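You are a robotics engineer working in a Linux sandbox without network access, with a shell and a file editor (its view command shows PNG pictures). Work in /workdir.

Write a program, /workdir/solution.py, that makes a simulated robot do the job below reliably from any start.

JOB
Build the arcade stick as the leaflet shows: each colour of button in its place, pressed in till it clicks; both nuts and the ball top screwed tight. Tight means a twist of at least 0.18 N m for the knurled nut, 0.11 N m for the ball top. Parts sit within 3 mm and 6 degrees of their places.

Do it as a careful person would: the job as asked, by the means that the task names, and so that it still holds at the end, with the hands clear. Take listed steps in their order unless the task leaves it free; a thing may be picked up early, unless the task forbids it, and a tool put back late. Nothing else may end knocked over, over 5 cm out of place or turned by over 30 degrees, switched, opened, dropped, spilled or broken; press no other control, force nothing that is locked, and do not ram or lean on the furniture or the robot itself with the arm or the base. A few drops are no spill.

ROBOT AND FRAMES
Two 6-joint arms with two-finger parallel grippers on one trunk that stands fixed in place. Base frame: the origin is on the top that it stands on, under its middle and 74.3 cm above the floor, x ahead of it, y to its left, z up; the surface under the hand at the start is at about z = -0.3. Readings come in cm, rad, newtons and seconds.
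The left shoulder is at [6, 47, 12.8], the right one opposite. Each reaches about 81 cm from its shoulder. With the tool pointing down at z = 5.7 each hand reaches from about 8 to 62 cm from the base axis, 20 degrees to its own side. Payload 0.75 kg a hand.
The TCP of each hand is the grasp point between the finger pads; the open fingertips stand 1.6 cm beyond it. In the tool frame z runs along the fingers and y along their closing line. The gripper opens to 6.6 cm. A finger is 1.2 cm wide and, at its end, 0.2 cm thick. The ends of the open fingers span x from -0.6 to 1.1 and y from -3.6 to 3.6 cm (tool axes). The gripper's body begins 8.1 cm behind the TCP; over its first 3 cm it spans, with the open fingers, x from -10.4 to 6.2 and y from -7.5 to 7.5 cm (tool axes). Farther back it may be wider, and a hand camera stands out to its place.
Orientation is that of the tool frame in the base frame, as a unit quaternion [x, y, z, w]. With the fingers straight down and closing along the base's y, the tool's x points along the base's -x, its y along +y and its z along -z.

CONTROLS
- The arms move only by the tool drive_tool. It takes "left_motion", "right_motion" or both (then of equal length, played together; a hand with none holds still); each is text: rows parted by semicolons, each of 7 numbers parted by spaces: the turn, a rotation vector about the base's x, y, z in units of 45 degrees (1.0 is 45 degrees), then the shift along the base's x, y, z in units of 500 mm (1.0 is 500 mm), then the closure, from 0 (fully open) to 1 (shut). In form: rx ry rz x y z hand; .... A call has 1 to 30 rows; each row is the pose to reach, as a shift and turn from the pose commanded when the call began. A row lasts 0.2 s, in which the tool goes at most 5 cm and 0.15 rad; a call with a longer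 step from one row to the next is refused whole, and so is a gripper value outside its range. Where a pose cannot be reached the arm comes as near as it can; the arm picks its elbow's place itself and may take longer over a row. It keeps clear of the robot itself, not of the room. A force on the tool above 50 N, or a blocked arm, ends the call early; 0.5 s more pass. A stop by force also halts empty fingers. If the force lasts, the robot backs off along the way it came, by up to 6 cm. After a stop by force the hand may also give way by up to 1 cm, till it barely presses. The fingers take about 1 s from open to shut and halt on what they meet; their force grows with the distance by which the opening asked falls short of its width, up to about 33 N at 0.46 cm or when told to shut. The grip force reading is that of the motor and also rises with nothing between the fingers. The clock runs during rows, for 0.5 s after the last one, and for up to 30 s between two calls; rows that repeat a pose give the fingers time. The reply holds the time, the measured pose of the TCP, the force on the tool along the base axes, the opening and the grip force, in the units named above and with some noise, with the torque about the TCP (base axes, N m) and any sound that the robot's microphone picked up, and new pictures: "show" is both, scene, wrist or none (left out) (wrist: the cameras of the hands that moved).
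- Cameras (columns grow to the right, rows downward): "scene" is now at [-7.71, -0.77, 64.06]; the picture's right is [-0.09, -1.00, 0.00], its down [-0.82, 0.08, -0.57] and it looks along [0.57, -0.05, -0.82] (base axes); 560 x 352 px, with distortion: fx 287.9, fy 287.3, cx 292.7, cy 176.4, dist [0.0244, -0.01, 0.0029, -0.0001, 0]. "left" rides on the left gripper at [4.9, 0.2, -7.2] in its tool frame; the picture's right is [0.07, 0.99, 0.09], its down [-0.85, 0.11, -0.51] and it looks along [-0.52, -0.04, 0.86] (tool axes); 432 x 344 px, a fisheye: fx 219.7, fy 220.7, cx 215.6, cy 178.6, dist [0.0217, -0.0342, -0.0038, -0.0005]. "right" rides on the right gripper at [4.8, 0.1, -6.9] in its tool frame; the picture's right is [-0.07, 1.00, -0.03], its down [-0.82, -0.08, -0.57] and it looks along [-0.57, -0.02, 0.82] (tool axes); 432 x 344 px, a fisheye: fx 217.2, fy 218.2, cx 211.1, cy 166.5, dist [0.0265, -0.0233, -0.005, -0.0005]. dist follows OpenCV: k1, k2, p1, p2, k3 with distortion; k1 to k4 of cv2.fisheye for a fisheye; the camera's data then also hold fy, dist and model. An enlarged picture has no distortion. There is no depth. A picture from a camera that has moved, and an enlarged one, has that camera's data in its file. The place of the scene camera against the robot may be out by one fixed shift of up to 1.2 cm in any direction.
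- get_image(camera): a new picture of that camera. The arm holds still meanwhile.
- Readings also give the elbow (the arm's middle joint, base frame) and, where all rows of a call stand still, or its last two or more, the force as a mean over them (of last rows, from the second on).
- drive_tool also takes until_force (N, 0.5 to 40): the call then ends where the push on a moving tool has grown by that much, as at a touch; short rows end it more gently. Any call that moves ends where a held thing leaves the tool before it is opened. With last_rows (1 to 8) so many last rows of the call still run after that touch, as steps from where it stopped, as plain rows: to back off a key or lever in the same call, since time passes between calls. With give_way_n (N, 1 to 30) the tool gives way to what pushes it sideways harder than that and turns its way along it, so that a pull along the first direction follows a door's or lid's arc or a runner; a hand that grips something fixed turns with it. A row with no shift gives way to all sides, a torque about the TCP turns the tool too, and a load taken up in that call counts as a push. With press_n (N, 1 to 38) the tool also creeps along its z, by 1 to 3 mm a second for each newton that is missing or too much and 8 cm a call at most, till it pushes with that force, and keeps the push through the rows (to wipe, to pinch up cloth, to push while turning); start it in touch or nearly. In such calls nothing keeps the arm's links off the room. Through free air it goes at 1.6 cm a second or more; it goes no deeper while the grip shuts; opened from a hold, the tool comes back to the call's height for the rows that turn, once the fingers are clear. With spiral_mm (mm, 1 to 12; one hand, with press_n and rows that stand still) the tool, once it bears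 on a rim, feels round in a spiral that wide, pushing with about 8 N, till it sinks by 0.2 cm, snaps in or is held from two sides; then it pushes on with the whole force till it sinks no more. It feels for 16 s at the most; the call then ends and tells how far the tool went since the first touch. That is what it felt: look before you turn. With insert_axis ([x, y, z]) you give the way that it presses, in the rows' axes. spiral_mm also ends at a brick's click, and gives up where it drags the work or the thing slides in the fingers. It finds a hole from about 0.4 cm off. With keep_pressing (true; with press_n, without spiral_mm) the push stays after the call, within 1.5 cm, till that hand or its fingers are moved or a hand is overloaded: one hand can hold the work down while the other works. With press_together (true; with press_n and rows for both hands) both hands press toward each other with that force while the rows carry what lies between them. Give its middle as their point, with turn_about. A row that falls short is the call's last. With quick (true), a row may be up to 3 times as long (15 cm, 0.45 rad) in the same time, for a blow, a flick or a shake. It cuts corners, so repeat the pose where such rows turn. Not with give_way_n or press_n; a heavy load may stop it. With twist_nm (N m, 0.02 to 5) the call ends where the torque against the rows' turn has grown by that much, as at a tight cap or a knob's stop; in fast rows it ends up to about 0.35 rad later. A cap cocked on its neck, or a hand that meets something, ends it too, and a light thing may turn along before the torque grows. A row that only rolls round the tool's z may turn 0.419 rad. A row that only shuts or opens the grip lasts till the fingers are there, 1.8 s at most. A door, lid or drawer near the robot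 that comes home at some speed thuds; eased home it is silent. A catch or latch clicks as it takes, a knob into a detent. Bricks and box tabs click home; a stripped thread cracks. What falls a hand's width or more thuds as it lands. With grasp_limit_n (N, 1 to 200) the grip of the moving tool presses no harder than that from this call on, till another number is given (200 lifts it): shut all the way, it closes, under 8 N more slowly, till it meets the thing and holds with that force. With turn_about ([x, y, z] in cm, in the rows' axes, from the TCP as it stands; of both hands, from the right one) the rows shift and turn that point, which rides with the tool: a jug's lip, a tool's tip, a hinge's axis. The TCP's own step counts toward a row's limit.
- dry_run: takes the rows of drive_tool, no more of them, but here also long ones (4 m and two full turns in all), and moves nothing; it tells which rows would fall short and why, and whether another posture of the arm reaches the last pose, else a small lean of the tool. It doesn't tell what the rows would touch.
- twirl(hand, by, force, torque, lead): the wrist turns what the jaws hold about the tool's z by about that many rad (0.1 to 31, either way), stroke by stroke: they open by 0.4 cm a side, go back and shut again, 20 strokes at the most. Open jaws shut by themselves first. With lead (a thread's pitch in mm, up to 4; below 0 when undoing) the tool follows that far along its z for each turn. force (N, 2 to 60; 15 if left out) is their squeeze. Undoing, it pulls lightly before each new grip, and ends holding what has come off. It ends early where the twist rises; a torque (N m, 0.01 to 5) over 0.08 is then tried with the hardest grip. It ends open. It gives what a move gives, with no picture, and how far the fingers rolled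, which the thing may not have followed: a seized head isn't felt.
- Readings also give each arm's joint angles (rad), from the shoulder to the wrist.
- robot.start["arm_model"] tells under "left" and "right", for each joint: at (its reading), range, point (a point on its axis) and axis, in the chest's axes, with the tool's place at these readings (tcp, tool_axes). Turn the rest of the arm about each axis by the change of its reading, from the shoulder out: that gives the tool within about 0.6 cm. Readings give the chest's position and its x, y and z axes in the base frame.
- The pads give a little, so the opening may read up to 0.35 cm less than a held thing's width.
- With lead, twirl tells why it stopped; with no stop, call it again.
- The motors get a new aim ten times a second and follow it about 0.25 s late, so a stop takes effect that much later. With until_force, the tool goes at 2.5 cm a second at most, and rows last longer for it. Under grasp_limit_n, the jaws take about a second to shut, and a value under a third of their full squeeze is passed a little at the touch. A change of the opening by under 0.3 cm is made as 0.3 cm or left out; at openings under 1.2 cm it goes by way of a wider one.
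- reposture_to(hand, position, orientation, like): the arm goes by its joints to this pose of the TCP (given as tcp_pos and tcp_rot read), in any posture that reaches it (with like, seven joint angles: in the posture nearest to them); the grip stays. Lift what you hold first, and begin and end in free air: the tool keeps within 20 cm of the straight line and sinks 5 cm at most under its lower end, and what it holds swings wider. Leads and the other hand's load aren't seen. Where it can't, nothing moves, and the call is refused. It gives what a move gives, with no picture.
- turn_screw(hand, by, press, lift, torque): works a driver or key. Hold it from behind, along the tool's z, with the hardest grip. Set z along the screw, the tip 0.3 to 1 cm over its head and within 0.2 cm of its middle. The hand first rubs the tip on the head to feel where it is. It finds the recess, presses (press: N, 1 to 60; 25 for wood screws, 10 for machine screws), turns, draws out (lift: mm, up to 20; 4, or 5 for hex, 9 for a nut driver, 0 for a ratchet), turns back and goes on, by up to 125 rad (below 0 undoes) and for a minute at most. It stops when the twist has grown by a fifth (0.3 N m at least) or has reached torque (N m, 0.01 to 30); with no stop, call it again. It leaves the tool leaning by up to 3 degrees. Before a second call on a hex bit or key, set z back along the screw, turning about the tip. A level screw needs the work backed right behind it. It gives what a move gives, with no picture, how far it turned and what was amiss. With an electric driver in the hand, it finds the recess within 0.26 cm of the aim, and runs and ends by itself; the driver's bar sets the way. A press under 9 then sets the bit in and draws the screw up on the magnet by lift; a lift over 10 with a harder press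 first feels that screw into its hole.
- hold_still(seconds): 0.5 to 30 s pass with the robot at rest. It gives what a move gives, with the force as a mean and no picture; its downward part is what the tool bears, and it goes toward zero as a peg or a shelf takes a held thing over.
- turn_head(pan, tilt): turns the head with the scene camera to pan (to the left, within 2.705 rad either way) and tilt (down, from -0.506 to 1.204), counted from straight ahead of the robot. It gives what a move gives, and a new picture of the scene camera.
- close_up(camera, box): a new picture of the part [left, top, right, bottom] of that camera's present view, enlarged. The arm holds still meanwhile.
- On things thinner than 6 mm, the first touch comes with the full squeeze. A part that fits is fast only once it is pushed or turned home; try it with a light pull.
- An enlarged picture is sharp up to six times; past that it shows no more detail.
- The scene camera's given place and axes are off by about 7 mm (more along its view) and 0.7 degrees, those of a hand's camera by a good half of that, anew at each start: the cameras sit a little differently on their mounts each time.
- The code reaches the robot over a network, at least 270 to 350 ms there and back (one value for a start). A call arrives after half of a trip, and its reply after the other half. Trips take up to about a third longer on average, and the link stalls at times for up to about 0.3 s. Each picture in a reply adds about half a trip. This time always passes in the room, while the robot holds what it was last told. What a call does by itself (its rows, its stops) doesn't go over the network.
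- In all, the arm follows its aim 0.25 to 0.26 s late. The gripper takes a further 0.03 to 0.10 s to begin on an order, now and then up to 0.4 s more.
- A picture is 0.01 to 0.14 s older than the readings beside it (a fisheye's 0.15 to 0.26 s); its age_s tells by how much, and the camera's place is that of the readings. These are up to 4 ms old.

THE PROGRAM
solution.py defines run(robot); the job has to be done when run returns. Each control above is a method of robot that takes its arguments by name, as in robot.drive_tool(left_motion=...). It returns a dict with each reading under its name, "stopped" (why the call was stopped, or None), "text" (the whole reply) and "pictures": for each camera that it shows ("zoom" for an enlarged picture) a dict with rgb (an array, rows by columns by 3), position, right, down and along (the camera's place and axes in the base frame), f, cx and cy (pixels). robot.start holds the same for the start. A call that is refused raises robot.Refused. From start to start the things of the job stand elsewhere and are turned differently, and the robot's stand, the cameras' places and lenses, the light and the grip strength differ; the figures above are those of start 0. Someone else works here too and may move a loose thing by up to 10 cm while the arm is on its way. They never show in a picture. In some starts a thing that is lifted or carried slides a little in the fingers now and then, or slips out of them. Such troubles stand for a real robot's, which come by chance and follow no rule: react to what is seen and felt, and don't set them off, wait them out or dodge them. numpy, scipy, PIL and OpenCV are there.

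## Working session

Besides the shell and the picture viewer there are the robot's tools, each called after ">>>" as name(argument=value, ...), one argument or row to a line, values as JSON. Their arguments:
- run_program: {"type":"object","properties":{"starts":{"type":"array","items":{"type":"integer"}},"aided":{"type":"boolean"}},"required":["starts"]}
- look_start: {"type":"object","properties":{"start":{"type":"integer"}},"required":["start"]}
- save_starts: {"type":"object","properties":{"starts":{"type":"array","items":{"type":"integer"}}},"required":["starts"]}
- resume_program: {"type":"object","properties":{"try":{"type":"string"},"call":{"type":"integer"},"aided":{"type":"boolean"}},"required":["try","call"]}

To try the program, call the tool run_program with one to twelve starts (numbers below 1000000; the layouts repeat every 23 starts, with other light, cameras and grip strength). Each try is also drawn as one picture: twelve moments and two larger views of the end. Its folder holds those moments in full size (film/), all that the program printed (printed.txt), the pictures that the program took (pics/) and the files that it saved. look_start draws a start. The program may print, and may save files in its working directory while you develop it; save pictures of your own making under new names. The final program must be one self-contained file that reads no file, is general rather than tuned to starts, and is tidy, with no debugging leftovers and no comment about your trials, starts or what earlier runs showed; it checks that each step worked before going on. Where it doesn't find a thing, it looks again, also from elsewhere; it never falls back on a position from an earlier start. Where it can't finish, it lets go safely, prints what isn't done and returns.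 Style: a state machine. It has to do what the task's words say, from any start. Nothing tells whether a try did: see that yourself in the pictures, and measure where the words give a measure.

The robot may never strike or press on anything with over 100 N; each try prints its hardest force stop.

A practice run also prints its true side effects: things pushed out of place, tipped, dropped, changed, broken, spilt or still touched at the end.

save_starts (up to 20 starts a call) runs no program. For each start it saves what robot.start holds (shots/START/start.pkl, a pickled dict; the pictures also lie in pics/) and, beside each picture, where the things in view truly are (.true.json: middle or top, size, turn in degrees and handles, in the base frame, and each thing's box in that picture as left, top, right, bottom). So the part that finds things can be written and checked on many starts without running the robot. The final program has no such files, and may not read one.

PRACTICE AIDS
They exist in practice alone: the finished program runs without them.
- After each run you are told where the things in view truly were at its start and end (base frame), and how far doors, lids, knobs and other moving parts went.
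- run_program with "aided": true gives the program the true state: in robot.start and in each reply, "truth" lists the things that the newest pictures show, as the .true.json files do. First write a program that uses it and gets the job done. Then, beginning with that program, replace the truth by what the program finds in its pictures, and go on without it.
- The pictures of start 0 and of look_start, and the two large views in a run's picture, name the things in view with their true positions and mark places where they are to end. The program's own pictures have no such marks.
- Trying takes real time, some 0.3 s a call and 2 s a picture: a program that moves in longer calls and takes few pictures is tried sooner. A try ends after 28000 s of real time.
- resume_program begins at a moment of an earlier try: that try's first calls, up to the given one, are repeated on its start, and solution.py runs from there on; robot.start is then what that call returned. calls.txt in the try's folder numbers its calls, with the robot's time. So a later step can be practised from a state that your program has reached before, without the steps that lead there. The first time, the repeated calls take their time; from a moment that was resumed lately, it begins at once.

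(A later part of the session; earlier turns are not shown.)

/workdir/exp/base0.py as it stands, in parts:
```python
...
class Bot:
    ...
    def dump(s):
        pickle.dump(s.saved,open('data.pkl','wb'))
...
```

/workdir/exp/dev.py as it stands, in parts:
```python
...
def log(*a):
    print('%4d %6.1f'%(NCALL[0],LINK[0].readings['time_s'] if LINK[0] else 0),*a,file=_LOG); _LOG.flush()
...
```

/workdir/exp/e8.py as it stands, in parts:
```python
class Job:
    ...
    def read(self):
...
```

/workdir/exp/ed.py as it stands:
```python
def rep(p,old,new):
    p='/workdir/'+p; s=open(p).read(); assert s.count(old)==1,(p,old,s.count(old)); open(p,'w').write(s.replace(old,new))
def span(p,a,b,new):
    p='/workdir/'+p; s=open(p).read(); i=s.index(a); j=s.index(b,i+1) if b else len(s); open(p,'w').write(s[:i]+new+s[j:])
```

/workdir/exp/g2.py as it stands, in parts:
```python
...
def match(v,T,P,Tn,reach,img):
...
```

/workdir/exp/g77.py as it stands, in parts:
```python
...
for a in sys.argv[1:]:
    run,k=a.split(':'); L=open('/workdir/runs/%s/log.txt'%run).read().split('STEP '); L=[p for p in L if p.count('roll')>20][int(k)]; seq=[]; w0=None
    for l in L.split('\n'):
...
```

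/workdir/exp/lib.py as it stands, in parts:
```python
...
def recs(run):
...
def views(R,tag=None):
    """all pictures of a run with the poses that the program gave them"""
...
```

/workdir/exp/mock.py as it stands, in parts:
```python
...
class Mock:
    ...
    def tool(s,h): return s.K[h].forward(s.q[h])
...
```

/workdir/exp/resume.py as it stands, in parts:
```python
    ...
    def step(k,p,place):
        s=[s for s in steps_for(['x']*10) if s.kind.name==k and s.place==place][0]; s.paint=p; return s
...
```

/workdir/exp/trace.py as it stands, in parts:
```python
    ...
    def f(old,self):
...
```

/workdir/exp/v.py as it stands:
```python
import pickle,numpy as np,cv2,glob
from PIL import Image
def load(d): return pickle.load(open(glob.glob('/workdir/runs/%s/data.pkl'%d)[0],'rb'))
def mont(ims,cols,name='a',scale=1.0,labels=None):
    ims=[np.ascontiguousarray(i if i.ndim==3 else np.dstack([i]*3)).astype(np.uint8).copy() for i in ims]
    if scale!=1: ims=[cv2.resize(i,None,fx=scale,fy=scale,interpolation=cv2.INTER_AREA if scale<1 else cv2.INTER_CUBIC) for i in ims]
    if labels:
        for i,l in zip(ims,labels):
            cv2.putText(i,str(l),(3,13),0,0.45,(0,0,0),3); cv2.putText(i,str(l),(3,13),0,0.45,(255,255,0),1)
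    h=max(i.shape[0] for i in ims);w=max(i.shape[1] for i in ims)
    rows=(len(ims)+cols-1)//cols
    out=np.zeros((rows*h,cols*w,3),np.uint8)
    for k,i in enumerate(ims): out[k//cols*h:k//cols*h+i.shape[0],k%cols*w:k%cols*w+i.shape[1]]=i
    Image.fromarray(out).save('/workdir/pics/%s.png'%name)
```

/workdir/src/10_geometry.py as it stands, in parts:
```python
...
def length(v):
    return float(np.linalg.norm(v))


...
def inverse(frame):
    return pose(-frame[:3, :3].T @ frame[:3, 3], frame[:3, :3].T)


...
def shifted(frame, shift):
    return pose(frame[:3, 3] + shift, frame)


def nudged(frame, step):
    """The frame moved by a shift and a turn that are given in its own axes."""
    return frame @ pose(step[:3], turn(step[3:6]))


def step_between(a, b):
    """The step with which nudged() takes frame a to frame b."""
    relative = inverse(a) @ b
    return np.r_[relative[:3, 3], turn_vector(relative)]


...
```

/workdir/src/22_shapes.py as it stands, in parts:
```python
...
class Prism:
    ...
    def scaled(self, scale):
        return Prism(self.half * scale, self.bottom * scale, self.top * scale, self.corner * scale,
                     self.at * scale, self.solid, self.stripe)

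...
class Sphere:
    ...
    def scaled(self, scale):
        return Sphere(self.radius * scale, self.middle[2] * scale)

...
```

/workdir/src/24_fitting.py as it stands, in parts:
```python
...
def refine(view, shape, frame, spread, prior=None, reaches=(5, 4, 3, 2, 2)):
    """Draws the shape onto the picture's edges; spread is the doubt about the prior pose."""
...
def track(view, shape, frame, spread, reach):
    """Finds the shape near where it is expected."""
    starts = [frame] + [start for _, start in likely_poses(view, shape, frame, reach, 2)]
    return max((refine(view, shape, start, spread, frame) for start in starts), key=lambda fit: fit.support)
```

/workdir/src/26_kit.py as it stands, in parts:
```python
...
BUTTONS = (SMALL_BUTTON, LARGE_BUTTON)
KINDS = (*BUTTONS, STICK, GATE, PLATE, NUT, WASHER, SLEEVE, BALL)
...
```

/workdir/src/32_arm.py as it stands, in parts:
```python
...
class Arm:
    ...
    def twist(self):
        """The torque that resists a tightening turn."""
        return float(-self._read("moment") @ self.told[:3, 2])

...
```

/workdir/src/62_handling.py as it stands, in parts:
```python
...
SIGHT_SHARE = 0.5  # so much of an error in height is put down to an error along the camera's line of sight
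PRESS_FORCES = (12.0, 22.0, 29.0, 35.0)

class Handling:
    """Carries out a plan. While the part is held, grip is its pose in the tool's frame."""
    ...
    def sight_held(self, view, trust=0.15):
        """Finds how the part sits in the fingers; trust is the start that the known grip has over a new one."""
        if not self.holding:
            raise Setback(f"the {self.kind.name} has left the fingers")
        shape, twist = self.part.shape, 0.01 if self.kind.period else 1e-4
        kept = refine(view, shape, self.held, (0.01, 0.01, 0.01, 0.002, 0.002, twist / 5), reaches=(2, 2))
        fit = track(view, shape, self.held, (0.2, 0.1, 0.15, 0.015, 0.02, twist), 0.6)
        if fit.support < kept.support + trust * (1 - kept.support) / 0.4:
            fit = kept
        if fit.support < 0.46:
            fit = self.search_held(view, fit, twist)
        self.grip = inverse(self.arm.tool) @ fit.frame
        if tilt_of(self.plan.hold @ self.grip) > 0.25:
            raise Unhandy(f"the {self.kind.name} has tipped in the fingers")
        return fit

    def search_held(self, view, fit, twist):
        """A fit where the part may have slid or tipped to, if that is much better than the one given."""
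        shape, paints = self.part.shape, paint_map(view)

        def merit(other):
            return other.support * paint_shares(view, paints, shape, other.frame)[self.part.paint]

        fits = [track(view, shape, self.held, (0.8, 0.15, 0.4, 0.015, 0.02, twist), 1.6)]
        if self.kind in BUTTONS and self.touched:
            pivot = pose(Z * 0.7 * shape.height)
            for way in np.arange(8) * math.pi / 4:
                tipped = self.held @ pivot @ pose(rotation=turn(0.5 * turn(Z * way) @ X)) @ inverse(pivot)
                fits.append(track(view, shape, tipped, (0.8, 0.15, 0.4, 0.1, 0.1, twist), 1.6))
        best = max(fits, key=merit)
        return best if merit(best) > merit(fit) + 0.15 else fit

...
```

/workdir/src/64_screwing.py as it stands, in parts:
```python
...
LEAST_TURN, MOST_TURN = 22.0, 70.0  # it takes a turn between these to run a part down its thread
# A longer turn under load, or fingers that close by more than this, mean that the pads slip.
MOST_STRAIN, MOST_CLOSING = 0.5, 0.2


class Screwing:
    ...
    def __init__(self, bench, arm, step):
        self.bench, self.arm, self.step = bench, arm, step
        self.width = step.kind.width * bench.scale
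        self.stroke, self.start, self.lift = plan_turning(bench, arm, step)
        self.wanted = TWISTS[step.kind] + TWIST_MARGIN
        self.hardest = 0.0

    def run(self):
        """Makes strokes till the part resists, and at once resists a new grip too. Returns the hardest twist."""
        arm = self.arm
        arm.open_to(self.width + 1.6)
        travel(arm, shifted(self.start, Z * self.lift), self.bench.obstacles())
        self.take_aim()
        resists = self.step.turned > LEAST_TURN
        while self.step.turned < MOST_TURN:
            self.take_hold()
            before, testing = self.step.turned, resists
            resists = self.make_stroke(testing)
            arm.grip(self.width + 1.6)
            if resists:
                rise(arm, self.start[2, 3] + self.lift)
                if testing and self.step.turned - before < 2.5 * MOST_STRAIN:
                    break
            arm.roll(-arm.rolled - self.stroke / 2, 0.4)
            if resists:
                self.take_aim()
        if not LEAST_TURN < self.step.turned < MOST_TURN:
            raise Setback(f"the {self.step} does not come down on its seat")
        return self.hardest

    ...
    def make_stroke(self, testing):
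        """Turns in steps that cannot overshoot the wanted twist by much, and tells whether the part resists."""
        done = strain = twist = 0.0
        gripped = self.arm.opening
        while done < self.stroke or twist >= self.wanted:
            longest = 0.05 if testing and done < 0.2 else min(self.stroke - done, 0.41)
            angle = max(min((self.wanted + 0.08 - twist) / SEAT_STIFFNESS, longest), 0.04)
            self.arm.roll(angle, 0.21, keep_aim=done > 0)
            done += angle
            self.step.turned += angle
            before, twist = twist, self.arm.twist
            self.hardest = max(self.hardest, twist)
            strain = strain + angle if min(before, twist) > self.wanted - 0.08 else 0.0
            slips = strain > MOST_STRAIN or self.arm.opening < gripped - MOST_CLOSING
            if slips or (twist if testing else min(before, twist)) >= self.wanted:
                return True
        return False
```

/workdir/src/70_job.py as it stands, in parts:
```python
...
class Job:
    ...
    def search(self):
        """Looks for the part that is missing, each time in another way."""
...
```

```bash
cd /workdir; nproc; cat > exp/g81.py <<'EOF'
from lib import *
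from multiprocessing import Pool
cv2.setNumThreads(1)
M=np.array([10,10,10,57,57,57])
def one(d):
    run=d.split('/')[-1]; R=recs(run); sc=[r['scale'] for r in R if r['kind'] in('cal','snap')][0]
    fits=[r for r in R if r['kind']=='fit' and r['what'] in('held','hover')]; ns={r['n'] for r in fits if r['what']=='held'}
    V={v.n:v for v in views([r for r in R if r['n'] in ns or r['kind']=='cal'])}; g=None; out=[]
    for r in fits:
        if r['what']=='hover': g=None; continue
        v=V[r['n']]; k=[k for k in KINDS if k.name==r['name']][0]; sh=k.shape.scaled(sc); tw=.01 if k.period else 1e-4
        if g is not None:
            held=v.tool@g
            own=refine(v,sh,r['frame'],(0.003,)*3+(0.001,0.001,1e-4),reaches=(2,)).support
            kept=refine(v,sh,held,(0.01,0.01,0.01,0.002,0.002,tw/5),reaches=(2,2)).support
            c=[refine(v,sh,shifted(held,-dz*Z),(0.1,0.05,0.15,0.02,0.02,tw)) for dz in (.25,.5,.75)]
            b=max(c,key=lambda f:f.support)
            out.append((run,r['n'],k.name,kept,own,b.support,step_between(held,r['frame'])*M,step_between(held,b.frame)*M))
        g=inverse(v.tool)@r['frame']
    return out
if __name__=='__main__':
    with Pool(6) as p: A=sum(p.map(one,sorted(glob.glob('/workdir/runs/038_*')+glob.glob('/workdir/runs/033_*'))),[])
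    pickle.dump(A,open('/tmp/g81.pkl','wb'))
    for k in KINDS:
        s=np.array([a[4] for a in A if a[2]==k.name]); print(k.name,len(s),np.percentile(s,[1,10,50,90]))
    for a in A:
        if a[5]>a[4]+.12 or length(a[6][:3])>2.5: print(a[0][:3],a[0][9:],a[1],a[2][:8],'%.2f %.2f %.2f'%a[3:6],np.round(a[6][:3],1),np.round(a[7][:3],1))
EOF
cd exp; OMP_NUM_THREADS=1 timeout 570 python3 g81.py
```

```text
2
small button 96 [0.49 0.55 0.66 0.75]
large button 384 [0.47 0.55 0.67 0.77]
joystick unit 48 [0.59 0.69 0.76 0.83]
square gate 48 [0.62 0.74 0.89 0.95]
mounting plate 56 [0.33 0.44 0.91 0.95]
knurled nut 101 [0.58 0.8  0.91 0.96]
dust washer 48 [0.61 0.68 0.73 0.84]
shaft sleeve 50 [0.   0.69 0.88 1.  ]
ball top 78 [0.61 0.79 0.9  0.97]
033 102 401 large bu 0.56 0.82 0.56 [-2.1 -0.   3.8] [ 0.3  0.1 -2.3]
033 102 403 large bu 0.63 0.79 0.76 [-1.3 -0.2  4.4] [-0.8 -0.   3.2]
033 104 145 large bu 0.50 0.49 0.64 [-0.  0. -0.] [ 0.1  0.  -0.4]
033 104 147 large bu 0.50 0.51 0.64 [-0. -0. -0.] [0.1 0.1 0.1]
033 104 178 large bu 0.49 0.48 0.68 [-0.1  0.  -0.1] [-1.  -0.1  0.3]
033 104 180 large bu 0.47 0.47 0.65 [-0.1  0.  -0.1] [-1.3  0.2  0.5]
033 106 418 square g 0.64 0.64 0.78 [0.  0.  0.1] [-0.2  0.2  0.8]
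033 107 909 dust was 0.59 0.58 0.72 [0.2 0.  0.1] [ 1.   0.3 -0.7]
033 107 966 ball top 0.52 0.74 0.90 [-2.3  0.1  3.1] [-0.8  0.4 -0.3]
033 107 968 ball top 0.77 0.77 0.90 [0.1 0.  0.1] [ 1.3  0.2 -2.8]
033 111 183 large bu 0.56 0.57 0.71 [0.1 0.  0.1] [0.4 0.3 0.7]
033 72 125 small bu 0.56 0.57 0.71 [0. 0. 0.] [ 0.3  0.3 -0.9]
033 80 118 small bu 0.23 0.68 0.71 [-0.8 -0.2 -3.5] [-0.5 -0.1 -4. ]
033 80 372 large bu 0.53 0.54 0.67 [-0. -0. -0.] [-0.3  0.6 -0.7]
033 80 374 large bu 0.51 0.51 0.65 [-0.1 -0.1 -0. ] [-0.3  0.2 -0.9]
033 87 332 large bu 0.61 0.62 0.83 [-0.2  0.1 -0.1] [-0.6  0.4  0.3]
033 97 347 large bu 0.56 0.56 0.68 [-0.1  0.  -0. ] [-0.1  0.1 -3.6]
033 97 349 large bu 0.57 0.57 0.70 [-0.1  0.  -0. ] [ 0.  -0.  -2.6]
033 98 87 small bu 0.51 0.50 0.65 [-0.1 -0.  -0.1] [ 0.  0. -1.]
033 99 128 small bu 0.63 0.63 0.77 [-0.1 -0.1 -0. ] [-0.2 -0.2 -0.5]
033 99 130 small bu 0.60 0.59 0.72 [-0.1 -0.1 -0. ] [-0.  -0.3 -0.6]
038 115 1098 ball top 0.60 0.60 0.73 [-0. -0. -0.] [ 0.5 -0.1 -1. ]
038 117 116 small bu 0.63 0.63 0.76 [-0.  0. -0.] [-0.3  0.5 -0.2]
038 117 845 ball top 0.85 0.85 0.98 [ 0. -0.  0.] [ 0.7 -0.2 -2.2]
038 118 284 large bu 0.28 0.59 0.57 [-0.3  0.8 -4.6] [ 0.2  0.7 -4.9]
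038 118 409 joystick 0.27 0.78 0.77 [-0.7 -0.4 -2.5] [-0.3 -0.3 -3.2]
038 119 317 large bu 0.54 0.54 0.67 [-0.  0.  0.] [-0.7 -0.5  1.2]
038 126 162 large bu 0.31 0.65 0.67 [ 0.1 -0.  -3. ] [ 0.4  0.  -3.6]
038 126 285 large bu 0.34 0.65 0.63 [-0.3  0.  -2.6] [-0.2  0.  -2.9]
038 126 313 large bu 0.40 0.74 0.75 [-0.7  0.4 -2.5] [-0.5  0.3 -3.1]
038 128 154 large bu 0.65 0.65 0.78 [-0.1  0.1 -0.1] [ 0.4  0.4 -0.8]
038 129 306 large bu 0.32 0.70 0.67 [-0.5  0.4 -3.7] [-0.3  0.3 -4.2]
038 129 443 mounting 0.26 0.75 0.96 [-0.4 -0.1 -4.4] [-0.2 -0.2 -5.8]
038 131 898 dust was 0.74 0.74 0.86 [-0. -0. -0.] [ 0.2 -0.1 -1. ]
038 131 961 ball top 0.61 0.61 0.76 [-0.1 -0.  -0. ] [-0.4 -0.1 -3.6]
038 133 452 mounting 0.16 0.53 0.93 [-3.3  1.1  2.6] [-0.2 -0.1 -5.8]
038 133 457 mounting 0.39 0.39 0.57 [ 0.  0. -0.] [ 2.5 -1.  -6.6]
038 133 476 mounting 0.31 0.31 0.53 [-0.  -0.3  0. ] [ 2.1 -1.1 -5.8]
038 133 490 mounting 0.35 0.35 0.93 [0.1 0.1 0.1] [ 3.2 -1.2 -8.2]
038 133 495 mounting 0.35 0.36 0.64 [-0.1 -0.2 -0. ] [ 2.7 -1.3 -6.6]
038 133 509 mounting 0.45 0.47 0.72 [ 0.   0.3 -0. ] [ 3.1 -0.9 -7.1]
038 133 514 mounting 0.40 0.41 0.69 [-0.  -0.2  0. ] [ 2.9 -1.2 -6.7]
038 133 528 mounting 0.44 0.45 0.92 [-0.2  0.1 -0. ] [ 2.6 -1.3 -7.5]
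038 133 1068 ball top 0.56 0.81 0.95 [-1.4  0.2  1.2] [-0.2 -0.  -1.4]
```

```bash
cd /workdir/exp; cat > _e.py <<'EOF'
from ed import *
rep('src/62_handling.py','''        if fit.support < 0.46:
            fit = self.search_held(view, fit, twist)''','''        if kept.support < 0.46:
            fit = self.search_held(view, fit, twist)''')
rep('src/62_handling.py','''        fits = [track(view, shape, self.held, (0.8, 0.15, 0.4, 0.015, 0.02, twist), 1.6)]
''','''        fits = [track(view, shape, self.held, (0.8, 0.15, 0.4, 0.015, 0.02, twist), 1.6)]
        for depth in SLIDES:
            fits.append(track(view, shape, shifted(self.held, -depth * Z), (0.2, 0.1, 0.2, 0.03, 0.03, twist), 0.4))
''')
rep('src/62_handling.py','''PRESS_FORCES = (12.0''','''SLIDES = (0.3, 0.55, 0.8)  # how far down a part is looked for that has slid in the fingers
PRESS_FORCES = (12.0''')
EOF
python3 _e.py; cat > g82.py <<'EOF'
from lib import *
from multiprocessing import Pool
from types import SimpleNamespace as NS
import re
cv2.setNumThreads(1)
M=np.array([10,10,10,57,57,57])
def one(d):
    run=d.split('/')[-1]; R=recs(run); sc=[r['scale'] for r in R if r['kind'] in('cal','snap')][0]
    L=open(d+'/log.txt').read().splitlines(); steps={}; paint={}; p=None
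    for l in L:
        m=re.match(r'\s*(\d+)\s.*held [\d.]+ \[([^\]]*)\]',l)
        if ' STEP ' in l: p=l.split(' STEP ')[1].split()[0]
        if m: steps[int(m[1])]=np.array(m[2].split(),float)/M; paint[int(m[1])]=p
    fits=[r for r in R if r['kind']=='fit' and r['what'] in('held','hover')]; ns={r['n'] for r in fits if r['what']=='held'}
    V={v.n:v for v in views([r for r in R if r['n'] in ns or r['kind']=='cal'])}; first=True; out=[]
    for r in fits:
        if r['what']=='hover': first=True; continue
        v=V[r['n']]; k=[k for k in KINDS if k.name==r['name']][0]; sh=k.shape.scaled(sc)
        before=nudged(r['frame'],-steps[r['n']]); g=inverse(v.tool)@before
        pt=paint[r['n']].replace('white','plain') if k in BUTTONS else k.paints[0]
        h=Handling.__new__(Handling); h.arm=NS(tool=v.tool,closure=1,opening=9); h.width=1; h.grip=g; h.part=NS(shape=sh,paint=pt); h.kind=k; h.touched=False; h.plan=NS(hold=inverse(g))
        f=h.sight_held(v,trust=0 if first else .15)
        out.append((run,r['n'],k.name,first,f.support,steps[r['n']]*M,step_between(before,f.frame)*M,step_between(r['frame'],f.frame)*M)); first=False
    return out
if __name__=='__main__':
    with Pool(2) as p: A=sum(p.map(one,sorted(glob.glob('/workdir/runs/038_*')+glob.glob('/workdir/runs/033_*'))),[])
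    print(len(A))
    for a in A:
        if length(a[7][:3])>1.0: print(a[0][:3],a[0][9:],a[1],a[2][:8],int(a[3]),'%.2f'%a[4],np.round(a[5][:3],1),np.round(a[6][:3],1))
EOF
head -c 600 ../runs/038_start133/log.txt; OMP_NUM_THREADS=1 timeout 570 python3 g82.py
```

```text
  33   73.1 misfit 1.5
  33   73.1 calibrated scale 0.935 table -0.02 ['blu', 'ora', 'gre', 'yel', 'red', 'pla', 'red', 'pla', 'yel', 'gre']
  79  149.1 survey 18 squa-yel 99 (14,30); moun-pla 98 (34,36); shaf-bla 96 (50,47); joys-pla 95 (18,4); ball-red 95 (48,28); dust-red 91 (30,29); knur-pla 88 (31,46); larg-yel 88 (54,-14); larg-yel 83 (66,-22); knur-pla 81 (19,17); smal-blu 81 (31,-24); larg-gre 80 (60,-27); larg-red 79 (62,-15); larg-pla 79 (32,-40); smal-ora 77 (22,-8); larg-gre 76 (42,-35); larg-red 73 (9,-32); larg-pla 73 (8,-9)
  79  149.1 STEP blue small button right cost 2.2 lean 1348
033 104 180 large bu 0 0.67 [-0.1  0.  -0.1] [-1.5  0.3  0.7]
033 106 418 square g 0 0.78 [0.  0.  0.1] [-0.4  0.2  1.1]
033 93 941 dust was 0 0.47 [ 1.3 -0.2 -0.1] [0. 0. 0.]
033 97 409 joystick 0 0.65 [ 0.6  0.5 -0.8] [-0.1  0.1  0. ]
033 98 116 small bu 0 0.49 [-1.9 -0.1  0.8] [-0.  0. -0.]
038 129 443 mounting 0 0.95 [-0.4 -0.1 -4.4] [-0.2 -0.2 -5.8]
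038 133 452 mounting 0 0.93 [-3.3  1.1  2.6] [-0.3 -0.1 -5.8]
038 133 457 mounting 0 0.93 [ 0.  0. -0.] [ 2.9 -1.2 -8. ]
038 133 471 mounting 0 0.93 [0.4 0.4 1.4] [ 3.5 -1.2 -7.8]
038 133 476 mounting 0 0.95 [-0.  -0.3  0. ] [ 3.3 -1.8 -9.1]
038 133 490 mounting 0 0.93 [0.1 0.1 0.1] [ 3.2 -1.2 -8.2]
038 133 495 mounting 0 0.95 [-0.1 -0.2 -0. ] [ 3.1 -1.7 -8.4]
038 133 509 mounting 0 0.93 [ 0.   0.3 -0. ] [ 3.3 -1.1 -7.8]
038 133 514 mounting 0 0.96 [-0.  -0.2  0. ] [ 3.1 -1.5 -8. ]
038 133 528 mounting 0 0.93 [-0.2  0.1 -0. ] [ 2.6 -1.3 -7.5]
038 133 533 mounting 0 0.94 [ 0.3 -0.3  0.1] [ 3.4 -1.6 -7.4]
```

```bash
cd /workdir; cat > exp/g83.py <<'EOF'
import glob,re,sys
for d in sorted(sum((glob.glob('/workdir/runs/%s_*'%r) for r in sys.argv[1:]),[])):
    out=[]; name=None; strokes=[]
    def flush():
        if name and strokes:
            S=[s for s in strokes if s]
            out.append(name[:1]+':'+' '.join('%.1f/%.2f'%(sum(a for a,_ in s),max(m for _,m in s[-8:])) for s in S[-2:]))
    for l in open(d+'/log.txt'):
        if ' STEP ' in l:
            flush(); strokes=[[]]; name='nut' if 'nut' in l else 'ball' if 'ball' in l else None
        m=re.search(r'roll (-?[\d.]+) got.* M (-?[\d.]+)',l)
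        if m:
            if float(m[1])<0: strokes.append([])
            else: strokes[-1].append((float(m[1]),float(m[2])))
    flush(); print(d[-8:].split('t')[-1],' | '.join(out))
EOF
python3 exp/g83.py 038 033
```

```text
102 n:4.7/0.10 4.3/0.35 | n:3.1/0.42 0.1/0.39 | b:3.6/0.67 0.1/0.25
104 n:4.7/0.37 0.5/0.39 | n:4.2/0.40 0.6/0.48 | b:3.9/0.28 0.1/0.22
106 n:2.7/0.36 0.2/0.42 | n:2.5/0.42 0.1/0.37 | b:2.3/0.59 0.1/0.33
107 n:2.4/0.31 0.1/0.35 | n:1.9/0.42 0.1/0.33 | b:1.6/0.44 0.1/0.52
111 n:1.6/0.27 0.5/0.38 | n:2.4/0.38 0.6/0.50 | b:2.3/0.52 0.2/0.28
72 n:3.5/0.40 0.1/0.37 | n:3.3/0.34 0.1/0.36 | b: | b:3.5/0.56 0.1/0.56
80 n:1.1/0.38 0.1/0.35 | n:2.3/0.40 0.1/0.35 | b: | b:1.5/0.05 | b:1.5/0.03
87 
93 n:1.0/0.35 0.1/0.31 | n:4.4/0.38 0.1/0.38 | b:4.6/0.78 0.1/0.33
97 n:0.9/0.42 0.1/0.31 | n:4.6/0.39 0.2/0.35 | b:4.2/0.57 0.1/0.44
98 n:2.0/0.33 0.1/0.35 | n:3.0/0.40 0.1/0.32 | b:2.8/0.66 0.1/0.51
99 n:4.8/0.35 0.1/0.37 | n:1.8/0.39 0.1/0.38 | b:1.0/0.51 0.1/0.32
115 n: | n:1.1/0.50 0.1/0.33 | n:3.7/0.43 0.1/0.46 | b: | b:0.9/0.64 0.1/0.50
117 n:4.3/0.38 0.1/0.40 | n:4.8/0.34 0.1/0.29 | b:3.9/0.67 0.1/0.54
118 n:3.8/0.51 0.1/0.47 | n:3.4/0.45 0.1/0.34 | b: | b:3.2/0.74 0.1/0.78
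119 n:2.3/0.33 1.1/0.22 | n:1.3/0.24 0.6/0.32 | b:1.0/0.56 0.1/0.34
123 n:0.6/0.38 0.1/0.41 | n:4.6/0.47 0.1/0.42 | b:4.5/1.10 0.1/0.49
124 n:3.3/0.36 0.2/0.34 | n:4.6/0.39 0.2/0.32 | b:3.0/0.85 0.1/0.61
126 n:2.4/0.33 0.6/0.39 | n:3.0/0.36 0.8/0.19 | b:0.8/0.53 0.1/0.52
128 n:4.7/0.42 0.2/0.34 | n:0.7/0.46 0.1/0.44 | b:4.6/0.81 0.1/0.34
129 n:3.5/0.45 0.1/0.31 | n:2.7/0.37 0.2/0.41 | b:2.1/0.70 0.1/0.22
131 n:4.6/0.42 0.1/0.46 | n:1.2/0.40 0.1/0.45 | b:1.3/1.08 0.1/0.43
132 n:2.7/0.34 0.1/0.33 | n:1.4/0.41 0.1/0.34 | b:1.2/0.57 0.1/0.49
133 n:4.5/0.38 0.1/0.34 | n:4.5/0.34 0.1/0.37 | b:4.6/0.30 0.1/0.49
```

```bash
cd /workdir/exp; cat > _e.py <<'EOF'
from ed import *
P='src/64_screwing.py'
rep(P,'''        self.hardest = 0.0
''','')
rep(P,'''MOST_STRAIN, MOST_CLOSING = 0.5, 0.2
''','''MOST_STRAIN, MOST_CLOSING = 0.5, 0.2
MOST_TESTS = 3  # new grips on a part that is down, if the pads slip before the wanted twist
''')
rep(P,'''        resists = self.step.turned > LEAST_TURN
''','''        resists, tests, hardest = self.step.turned > LEAST_TURN, 0, 0.0
''')
rep(P,'''            resists = self.make_stroke(testing)
''','''            resists, twist = self.make_stroke(testing)
            firm = testing and resists and self.step.turned - before < 2.5 * MOST_STRAIN
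            tests, hardest = (tests + 1, max(hardest, twist)) if firm else (0, twist)
''')
rep(P,'''                if testing and self.step.turned - before < 2.5 * MOST_STRAIN:
                    break
''','''            if firm and (twist >= self.wanted or tests == MOST_TESTS):
                break
''')
rep(P,'''        """Turns in steps that cannot overshoot the wanted twist by much, and tells whether the part resists."""
        done = strain = twist = 0.0
''','''        """Turns in steps that cannot overshoot by much. Returns whether the part resists, and the hardest twist."""
        done = strain = twist = hardest = 0.0
''')
rep(P,'self.hardest = max(self.hardest, twist)','hardest = max(hardest, twist)')
rep(P,'return self.hardest','return hardest')
rep(P,'''                return True
        return False''','''                return True, hardest
        return False, hardest''')
EOF
python3 _e.py; cd ..; cat src/00_head.py src/10_geometry.py src/20_view.py src/30_kinematics.py src/32_arm.py
```

```text
"""Builds the arcade stick that the leaflet shows."""

import enum
import itertools
import math
import re
from dataclasses import dataclass, field

import cv2
import numpy as np
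from scipy import ndimage
from scipy.optimize import least_squares, linear_sum_assignment
from scipy.spatial.transform import Rotation
# --------------------------------------------------------------------------
# Geometry: poses are 4 x 4 matrices, lengths are in cm
# --------------------------------------------------------------------------

X, Y, Z = np.eye(3)
DOWN = np.diag([-1.0, 1.0, -1.0])


def unit(v):
    v = np.asarray(v, float)
    return v / np.maximum(np.linalg.norm(v, axis=-1, keepdims=True), 1e-12)


def length(v):
    return float(np.linalg.norm(v))


def wrap(angle, period=2 * math.pi):
    return (angle + period / 2) % period - period / 2


def turn(rotvec):
    return cv2.Rodrigues(np.array(rotvec, float))[0]


def turn_vector(rotation):
    return Rotation.from_matrix(rotation[:3, :3]).as_rotvec()


def turn_between(a, b):
    """The smallest rotation that takes direction a to direction b."""
    axis = np.cross(unit(a), unit(b))
    return turn(unit(axis) * math.atan2(length(axis), unit(a) @ unit(b)))


def pose(position=(0, 0, 0), rotation=None):
    result = np.eye(4)
    result[:3, 3] = position
    if rotation is not None:
        result[:3, :3] = rotation[:3, :3]
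    return result


def upright(position, yaw=0.0):
    return pose(position, turn(Z * yaw))


def inverse(frame):
    return pose(-frame[:3, :3].T @ frame[:3, 3], frame[:3, :3].T)


def carry(frame, points):
    return np.asarray(points, float) @ frame[:3, :3].T + frame[:3, 3]


def shifted(frame, shift):
    return pose(frame[:3, 3] + shift, frame)


def nudged(frame, step):
    """The frame moved by a shift and a turn that are given in its own axes."""
    return frame @ pose(step[:3], turn(step[3:6]))


def step_between(a, b):
    """The step with which nudged() takes frame a to frame b."""
    relative = inverse(a) @ b
    return np.r_[relative[:3, 3], turn_vector(relative)]


def blend(a, b, share):
    return nudged(a, step_between(a, b) * share)


def yaw_of(frame):
    return math.atan2(frame[1, 0], frame[0, 0])


def tilt_of(frame):
    return math.acos(min(1.0, max(-1.0, frame[2, 2])))
# --------------------------------------------------------------------------
# Pictures
# --------------------------------------------------------------------------

EDGE_LAYERS = 8


class View:
    """A picture with its lens and the pose from which it was taken."""

    def __init__(self, picture):
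        self.rgb = np.asarray(picture["rgb"], np.float32)
        self.height, self.width = self.rgb.shape[:2]
        self.focal = np.array([picture["f"], picture.get("fy", picture["f"])], float)
        self.centre = np.array([picture["cx"], picture["cy"]], float) - 0.5
        self.lens = picture.get("model")
        self.dist = np.asarray(picture.get("dist", ()), float)
        axes = np.column_stack([picture["right"], picture["down"], picture["along"]])
        self.told = pose(picture["position"], Rotation.from_matrix(axes).as_matrix())
        self.pose = self.told
        self.clear = np.ones((self.height, self.width), np.uint8)
        smooth = cv2.GaussianBlur(self.rgb, (0, 0), 0.8)
        self.slopes = [cv2.Sobel(smooth, cv2.CV_32F, *order, scale=0.125) for order in ((1, 0), (0, 1))]
        self.grain = max(1.2, 3.2 * float(np.percentile(np.linalg.norm(self.slopes[0], axis=2), 40)))
        self._edge_maps = {}

    def _fisheye_radius(self, angle):
        return angle * np.polyval([*self.dist[::-1], 1.0], angle**2)

    def _distort(self, flat):
        k1, k2, p1, p2, k3 = self.dist
        x, y = flat[..., 0], flat[..., 1]
        r2 = np.minimum(x * x + y * y, 2.5)
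        gain = 1 + r2 * (k1 + r2 * (k2 + r2 * k3))
        return np.stack([x * gain + 2 * p1 * x * y + p2 * (r2 + 2 * x * x),
                         y * gain + 2 * p2 * x * y + p1 * (r2 + 2 * y * y)], -1)

    def project_local(self, points):
        """Pixels of points that are given in the camera's own frame."""
        if self.lens == "fisheye":
            off = np.maximum(np.linalg.norm(points[..., :2], axis=-1), 1e-9)
            angle = np.minimum(np.arctan2(off, points[..., 2]), 1.4)
            flat = points[..., :2] * (self._fisheye_radius(angle) / off)[..., None]
        else:
            flat = points[..., :2] / np.maximum(points[..., 2:], 0.05)
            if self.lens:
                flat = self._distort(flat)
        return flat * self.focal + self.centre

    def project(self, points):
        return self.project_local(carry(inverse(self.pose), points))

    def rays(self, pixels):
        """Directions, in the base frame, in which pixels look."""
        seen = (np.asarray(pixels, float) - self.centre) / self.focal
        flat = seen
        if self.lens == "fisheye":
            radius = np.maximum(np.linalg.norm(seen, axis=-1, keepdims=True), 1e-9)
            angle = radius
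            for _ in range(12):
                angle = np.minimum(angle + radius - self._fisheye_radius(angle), 1.4)
            flat = seen * np.tan(angle) / radius
        elif self.lens:
            for _ in range(6):
                flat = flat + seen - self._distort(flat)
        local = np.concatenate([flat, np.ones_like(flat[..., :1])], -1)
        return unit(local) @ self.pose[:3, :3].T

    def on_level(self, pixels, height):
        """Where the rays of pixels meet the level plane at a height."""
        rays = self.rays(pixels)
        return self.eye + rays * (height - self.eye[2]) / np.minimum(rays[..., 2:], -1e-3)

    @property
    def eye(self):
        return self.pose[:3, 3]

    def sample(self, pixels, image=None):
        """Values of the picture, or of an image like it, on a 2-D grid of pixels."""
        grid = np.asarray(pixels, np.float32)
        source = self.rgb if image is None else image
        return cv2.remap(source, grid[..., 0], grid[..., 1], cv2.INTER_LINEAR,
                         borderMode=cv2.BORDER_REPLICATE)

    def shows(self, pixels, margin=2):
        """Which pixels lie inside the picture and are not covered by the fingers."""
        limit = np.array([self.width, self.height]) - 1
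        inside = np.all((pixels >= margin) & (pixels <= limit - margin), -1)
        if self.lens == "fisheye":
            inside &= np.linalg.norm((pixels - self.centre) / self.focal, axis=-1) < 0.98
        index = np.clip(np.rint(pixels), 0, limit).astype(int)
        return inside & (self.clear[index[..., 1], index[..., 0]] > 0)

    def pixels_per_cm(self, point):
        return self.focal[0] / max(length(point - self.eye), 1.0)

    def cover(self, points, border=3):
        """Marks the picture as covered by the convex body that has these points."""
        local = carry(inverse(self.pose), points)
        if local[:, 2].max() < 0.5:
            return
        local[:, 2] = np.maximum(local[:, 2], 0.5)
        hull = cv2.convexHull(np.rint(self.project_local(local)).astype(np.int32))
        cv2.fillConvexPoly(self.clear, hull, 0)
        cv2.polylines(self.clear, [hull], True, 0, 2 * border)
        self._edge_maps = {}

    def edge_maps(self, stride):
        """How much of an edge of each slant, and of a warm stripe, lies near each pixel."""
        if stride not in self._edge_maps:
            slants = np.arange(EDGE_LAYERS) * math.pi / EDGE_LAYERS
            across = np.array([np.linalg.norm(self.slopes[0] * math.cos(a) + self.slopes[1] * math.sin(a), axis=2)
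                               for a in slants])
            edges = np.maximum(across - np.roll(across, EDGE_LAYERS // 2, axis=0), 0) / (across + 2 * self.grain)
            warm = self.rgb @ WARMTH
            stripes = np.clip((cv2.GaussianBlur(warm, (0, 0), 1.0) - cv2.GaussianBlur(warm, (0, 0), 4.0)) / 15, 0, 1)
            clear = np.pad(self.clear[1:-1, 1:-1], 1)
            self._edge_maps[stride] = np.array([cv2.GaussianBlur(layer * clear, (0, 0), 0.6 * stride) * clear
                                                for layer in (*edges, stripes)])
        return self._edge_maps[stride]
# --------------------------------------------------------------------------
# Kinematics of one arm
# --------------------------------------------------------------------------

MOVING_JOINTS = [0, 1, 3, 4, 5, 6]
STRAIGHTEST_ELBOW = 0.3


class Kinematics:
    """The chain of an arm, from the model that the robot gives."""

    def __init__(self, model, chest):
        self.rest = np.array(model["at"])[MOVING_JOINTS]
        self.limits = np.array(model["range"])[MOVING_JOINTS]
        self.points = np.array(model["point"])[MOVING_JOINTS] + chest
        self.axes = unit(np.array(model["axis"])[MOVING_JOINTS])
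        axes = Rotation.from_matrix(np.array(model["tool_axes"]).T).as_matrix()
        self.tool = pose(np.array(model["tcp"]) + chest, axes)
        self.shoulder = self.points[1]
        self.upper = length(self.points[2] - self.points[1])
        self.fore = length(self.points[4] - self.points[2])
        self.wrist = carry(inverse(self.tool), self.points[4])
        self.roll_sense = np.sign(self.axes[5] @ self.tool[:3, 2])

    def chain(self, joints):
        """The tool's pose, and a point on each joint's axis with its direction."""
        frame, points, axes = np.eye(4), np.empty((6, 3)), np.empty((6, 3))
        for i, angle in enumerate(joints - self.rest):
            points[i] = frame[:3, :3] @ self.points[i] + frame[:3, 3]
            axes[i] = frame[:3, :3] @ self.axes[i]
            rotation = turn(self.axes[i] * angle)
            frame = frame @ pose(self.points[i] - rotation @ self.points[i], rotation)
        return frame @ self.tool, points, axes

    def forward(self, joints):
        return self.chain(joints)[0]

    def jacobian(self, joints, point=None):
        """The tool's pose, and how the joints move the TCP or another point that rides with it."""
        tool, points, axes = self.chain(joints)
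        return tool, np.hstack([np.cross(axes, (tool[:3, 3] if point is None else point) - points), axes]).T

    def solve(self, target, seed):
        """Joint angles near the seed that bring the tool to the target, or None."""
        joints = np.array(seed, float)
        for _ in range(40):
            tool, jacobian = self.jacobian(joints)
            miss = np.r_[target[:3, 3] - tool[:3, 3], turn_vector(target[:3, :3] @ tool[:3, :3].T)]
            if length(miss[:3]) < 1e-3 and length(miss[3:]) < 1e-4:
                return joints
            step = np.linalg.lstsq(jacobian, miss, rcond=1e-6)[0]
            joints += step / max(1.0, np.abs(step).max() / 0.4)
            joints[2] = max(joints[2], 0.02)
        return None

    def reach(self, target):
        """Joint angles with the elbow up that reach the target within their limits, or None."""
        wrist = carry(target, self.wrist) - self.shoulder
        cosine = (wrist @ wrist - self.upper**2 - self.fore**2) / (2 * self.upper * self.fore)
        if not -0.97 < cosine < math.cos(STRAIGHTEST_ELBOW):
            return None
        elbow = math.acos(cosine)
        bearing = math.atan2(wrist[1], wrist[0])
        shoulder = math.atan2(length(wrist[:2]), wrist[2]) - elbow / 2
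        roll = wrap(bearing - math.atan2(-target[0, 1], target[1, 1]))
        seed = [bearing * np.sign(self.axes[0, 2]), shoulder, elbow, 0.0, math.pi - shoulder - elbow,
                roll * self.roll_sense]
        joints = self.solve(target, seed)
        if joints is None or abs(joints[3]) > 1.2 or joints[4] < 0.3:
            return None
        inside = np.all((joints > self.limits[:, 0] + 0.12) & (joints < self.limits[:, 1] - 0.12))
        return joints if inside else None
# --------------------------------------------------------------------------
# Driving an arm whose joints stick and whose readings are offset
# --------------------------------------------------------------------------

FULL_OPENING = 6.6
FINGERTIP = 1.6
ROW_SHIFT, ROW_TURN = 3.0, 0.1
SHOULDER, WRIST, ROLL = 1, slice(3, 6), 5
JOINT_STIFFNESS = np.array([165.0, 180.0, 440.0, 68.0, 140.0, 30.0])


class Setback(Exception):
    """A step did not work out."""


class Unhandy(Setback):
    """A step cannot be done with this arm or with this grip."""


class Link:
    """The robot and its newest readings."""

    def __init__(self, robot):
        self.robot = robot
        self.readings = dict(robot.start)
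        self.clicks = 0

    def call(self, control, **arguments):
        try:
            reply = getattr(self.robot, control)(**arguments)
        except self.robot.Refused as refusal:
            raise Setback(f"{control} was refused: {refusal}") from refusal
        self.readings.update(reply)
        self.clicks += bool(re.search(r"heard.*(snap|click)", reply["text"]))
        return reply

    def close_up(self, camera, middle, half, size):
        """An enlarged picture about a pixel; the box is kept inside the camera's picture."""
        half = np.minimum(half, np.array(size) / 2)
        middle = np.clip(middle, half, np.array(size) - half)
        box = [int(round(edge)) for edge in (*(middle - half), *(middle + half))]
        return View(self.call("close_up", camera=camera, box=box)["pictures"]["zoom"])


class Arm:
    """One arm. Poses and postures are true ones, unless they are named as told."""

    def __init__(self, link, side):
        self.link, self.side = link, side
        start = link.readings
        self.chain = Kinematics(start["arm_model"][side], start["chest position"])
        self.foot = self.chain.shoulder * [1, 1, 0]
        self.offsets, self.mount_error, self.slack = np.zeros((3, 6))
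        self.tried_out, self.bad_stances = {}, []
        self.closure = float(np.clip(1 - self.opening / FULL_OPENING, 0, 1))
        self.lens = View(start["pictures"][side])
        self.told_mount = inverse(self.told) @ self.lens.told

    def _read(self, name):
        return np.array(self.link.readings[f"{self.side}_{name}"], float)

    @property
    def told(self):
        return pose(self._read("tcp_pos"), Rotation.from_quat(self._read("tcp_rot")).as_matrix())

    @property
    def joints(self):
        coarse = self._read("joint angles")[MOVING_JOINTS]
        fine = self.chain.solve(self.told, coarse)
        return coarse if fine is None else fine

    @property
    def posture(self):
        return self.joints + self.offsets

    @property
    def tool(self):
        return self.chain.forward(self.posture)

    @property
    def mount(self):
        return nudged(self.told_mount, self.mount_error)

    @property
    def opening(self):
        return float(self._read("gripper_width"))

    @property
    def rolled(self):
        """How far the hand is turned from its middle, in the sense that tightens."""
        return self.chain.roll_sense * self.posture[ROLL]

    @property
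    def in_touch(self):
        """Whether the upward or downward force on the tool is more than the joints' friction makes up."""
        return abs(self._read("ft_force")[2]) > 12.5

    @property
    def twist(self):
        """The torque that resists a tightening turn."""
        return float(-self._read("moment") @ self.told[:3, 2])

    def bearing(self, point):
        return math.atan2(point[1] - self.chain.shoulder[1], point[0] - self.chain.shoulder[0])

    def look(self, point=None, half_angle=0.55):
        """An enlarged picture of the hand's camera about a point, or about the fingertips."""
        point = carry(self.tool, Z * FINGERTIP) if point is None else point
        middle = self.lens.project_local(carry(inverse(self.tool @ self.mount), point))
        half = np.full(2, min(half_angle * self.lens.focal[0], self.lens.height / 2))
        return self.place(self.link.close_up(self.side, middle, half, (self.lens.width, self.lens.height)))

    def place(self, view):
        """Gives a picture of the hand's camera its true pose, and marks the fingers in it."""
        tool = self.tool
        view.pose = nudged(tool @ inverse(self.told) @ view.told, self.mount_error)
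        for finger in Fingers(self.opening).both(Fingers.BODY):
            view.cover(carry(tool, finger))
        return view

    def _levers(self, posture):
        """How far the wrist stands out from the shoulder and from the elbow."""
        points = self.chain.chain(posture)[1]
        return np.linalg.norm((points[4] - points[1:3])[:, :2], axis=1)

    def dead_band(self, posture):
        """How far each joint's aim must lead before the joint follows."""
        return np.array([2.6, 5.5 + 0.28 * self._levers(posture)[0], 7.8, 1.7, 2.9, 2.5]) * 1e-3

    def command(self, aim):
        """The pose to ask for, so that the joints tend to an aim under the arm's own weight."""
        shoulder, elbow = self._levers(aim)
        return self.chain.forward(aim - np.array([0, 0.56 * shoulder - 2.4, 0.19 * elbow, 0, 0, 0]) * 1e-3)

    def _aims(self, path):
        """Aims for told joint angles along a path, which lead each joint by its dead band."""
        headings, anchor = np.zeros_like(path), self.joints
        for row, joints in enumerate(path):
            moved = np.abs(joints - anchor) > 0.0012
            headings[row] = np.sign(joints - anchor) * moved
            anchor = np.where(moved, joints, anchor)
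        for row in range(len(path) - 2, -1, -1):
            headings[row] = np.where(headings[row] == 0, headings[row + 1], headings[row])
        aims, slack = [], np.zeros(6)
        for joints, heading in zip(path, headings):
            slack = np.where(heading == 0, slack, heading * self.dead_band(joints))
            aims.append(joints + slack)
        return aims

    def _send(self, poses):
        """Drives from the first of these commanded poses through the others."""
        route = [poses[0]]
        for goal in poses[1:]:
            last = route[-1]
            step = step_between(last, goal)
            longest_turn = 0.41 if length(step[:5]) < 0.002 else 0.14
            pieces = int(max(length(step[:3]) / 4.8, length(step[3:]) / longest_turn)) + 1
            route += [blend(last, goal, (i + 1) / pieces) for i in range(pieces)]
        for first in range(0, len(route) - 1, 30):
            motion = motion_text(route[first:first + 31], self.closure)
            reply = self.link.call("drive_tool", **{f"{self.side}_motion": motion})
            if reply["stopped"]:
                self.slack = np.zeros(6)
                raise Setback(f"a move was stopped: {reply['stopped']}")

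    def _drive(self, aims):
        self._send([self.command(aim) for aim in (self.joints + self.slack, *aims)])
        self.slack = aims[-1] - self.joints

    def follow(self, path, touching=False):
        """Moves through postures, one for each row. In free air, where it ends tells the slack anew."""
        before = self.joints
        path = np.array(path) - self.offsets
        aims = self._aims(path)
        self._drive(aims)
        if not (touching or self.in_touch):
            after = self.joints
            band = self.dead_band(after)
            self.slack = np.clip(aims[-1] - np.where(np.abs(after - before) > 0.006, path[-1], after), -band, band)

    def line(self, start, goal, step=ROW_SHIFT):
        """Postures that take the tool straight from a posture to a pose, and slow at the end."""
        origin = self.chain.forward(start)
        way = step_between(origin, goal)
        path = [start]
        for share in eased(max(length(way[:3]), length(way[3:]) * ROW_SHIFT / ROW_TURN), step):
            path.append(self.chain.solve(blend(origin, goal, share), path[-1]))
            if path[-1] is None:
                raise Unhandy("a straight move leaves the arm's reach")
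        return path[1:]

    def swing(self, start, goal):
        """Postures that turn the joints evenly from one posture to another."""
        poses = [self.chain.forward(start + (goal - start) * share) for share in np.linspace(0, 1, 5)]
        steps = [step_between(a, b) for a, b in zip(poses, poses[1:])]
        rows = int(sum(max(length(s[:3]) / ROW_SHIFT, length(s[3:]) / ROW_TURN) for s in steps) / 1.3) + 1
        return [start + (goal - start) * (row + 1) / rows for row in range(rows)]

    def move(self, goal, step=ROW_SHIFT, touching=False):
        self.follow(self.line(self.posture, goal, step), touching)

    def sink(self, point, miss, dip, sway=0.0, touching=True):
        """Dips the shoulder alone, so that the tool bears lightly on what it meets.

        The wrist meanwhile makes up for a miss (x, y, yaw) of a point that rides with the tool,
        and sways that point about.
        """
        posture = self.posture
        jacobian = self.chain.jacobian(posture, point)[1][[0, 1, 5]]
        beats = np.arange(1, 19) * 2 * math.pi / 18 if sway else np.zeros(1)
        swaying = sway * np.c_[np.sin(3 * beats), 1.2 * np.sin(beats), 0.1 * np.sin(2 * beats)]
        shifts = np.vstack([swaying @ turn(Z * self.bearing(point)).T, np.zeros((3, 3))])
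        path = np.tile(posture, (len(shifts), 1))
        path[:, WRIST] += np.linalg.solve(jacobian[:, WRIST], (shifts + miss - jacobian[:, SHOULDER] * dip / 2).T).T
        path[1:, SHOULDER] += dip
        self.follow(path, touching)

    def push(self, point, force):
        """Bears straight down with a point of the tool that is in touch."""
        joints = self.joints
        lead = -self.chain.jacobian(self.posture, point)[1][2] / 100 * force / JOINT_STIFFNESS
        aim = joints + lead + np.sign(lead) * self.dead_band(joints) * (np.abs(lead) > 0.002)
        self._drive([*np.linspace(joints + self.slack, aim, 6)[1:], aim, aim])

    def roll(self, by, step, keep_aim=False):
        """Turns the hand about its axis in the sense that tightens. The other joints rest, or keep their aim."""
        aim, rows = self.joints, int(abs(by) / step) + 1
        aim += self.slack * (1 if keep_aim else np.eye(6)[ROLL])
        shares = np.minimum(np.arange(rows + 2) / rows, 1)
        self._drive([aim + np.eye(6)[ROLL] * self.chain.roll_sense * by * share for share in shares])

    def admits(self, tool, lift):
        """Whether the robot lets the open hand come down to a pose, with a little room to spare toward its body."""
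        key = (np.rint(tool / [0.1, 0.1, 0.1, 0.2]) + 0.0).tobytes()
        if key not in self.tried_out:
            inward = 0.3 * unit(min((self.foot - tool[:3, 3], -tool[:3, 3]), key=length) * [1, 1, 0])
            postures = [self.chain.reach(shifted(tool, inward + Z * height)) for height in np.linspace(lift, 0, 8)]
            if any(posture is None for posture in postures):
                return False
            descent = np.array(postures) - self.offsets
            aims = [*np.linspace(self.joints + self.slack, descent[0], 12), *descent[1:]]
            motion = {f"{self.side}_motion": motion_text([self.command(aim) for aim in aims], 0.0)}
            self.tried_out[key] = "fall short" not in self.link.call("dry_run", **motion)["text"]
        return self.tried_out[key]

    def open_to(self, opening):
        """Sets the opening that the fingers take up during the next move."""
        self.closure = float(np.clip(1 - opening / FULL_OPENING, 0, 1))

    def grip(self, opening):
        self.open_to(opening)
        self._drive([self.joints + self.slack] * 2)


def motion_text(poses, closure):
    """The rows that lead from the first pose through the others."""
    rows, turned = [], np.zeros(3)
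    for goal in poses[1:]:
        short = turn_vector(goal[:3, :3] @ poses[0][:3, :3].T)
        turned = min((short, short - 2 * math.pi * unit(short)), key=lambda way: length(way - turned))
        rows.append((*(turned / (math.pi / 4)), *((goal - poses[0])[:3, 3] / 50), closure))
    return "; ".join(" ".join(f"{value:.6f}" for value in row) for row in rows)


def eased(distance, step):
    """Shares of a way, row by row, with ever shorter steps toward its end."""
    left, stride = [0.0, 0.0], min(0.04, step)
    while left[-1] + stride < distance:
        left.append(left[-1] + stride)
        stride = min(2.4 * stride, step)
    return 1 - np.array(left[::-1]) / max(distance, 1e-9)
```

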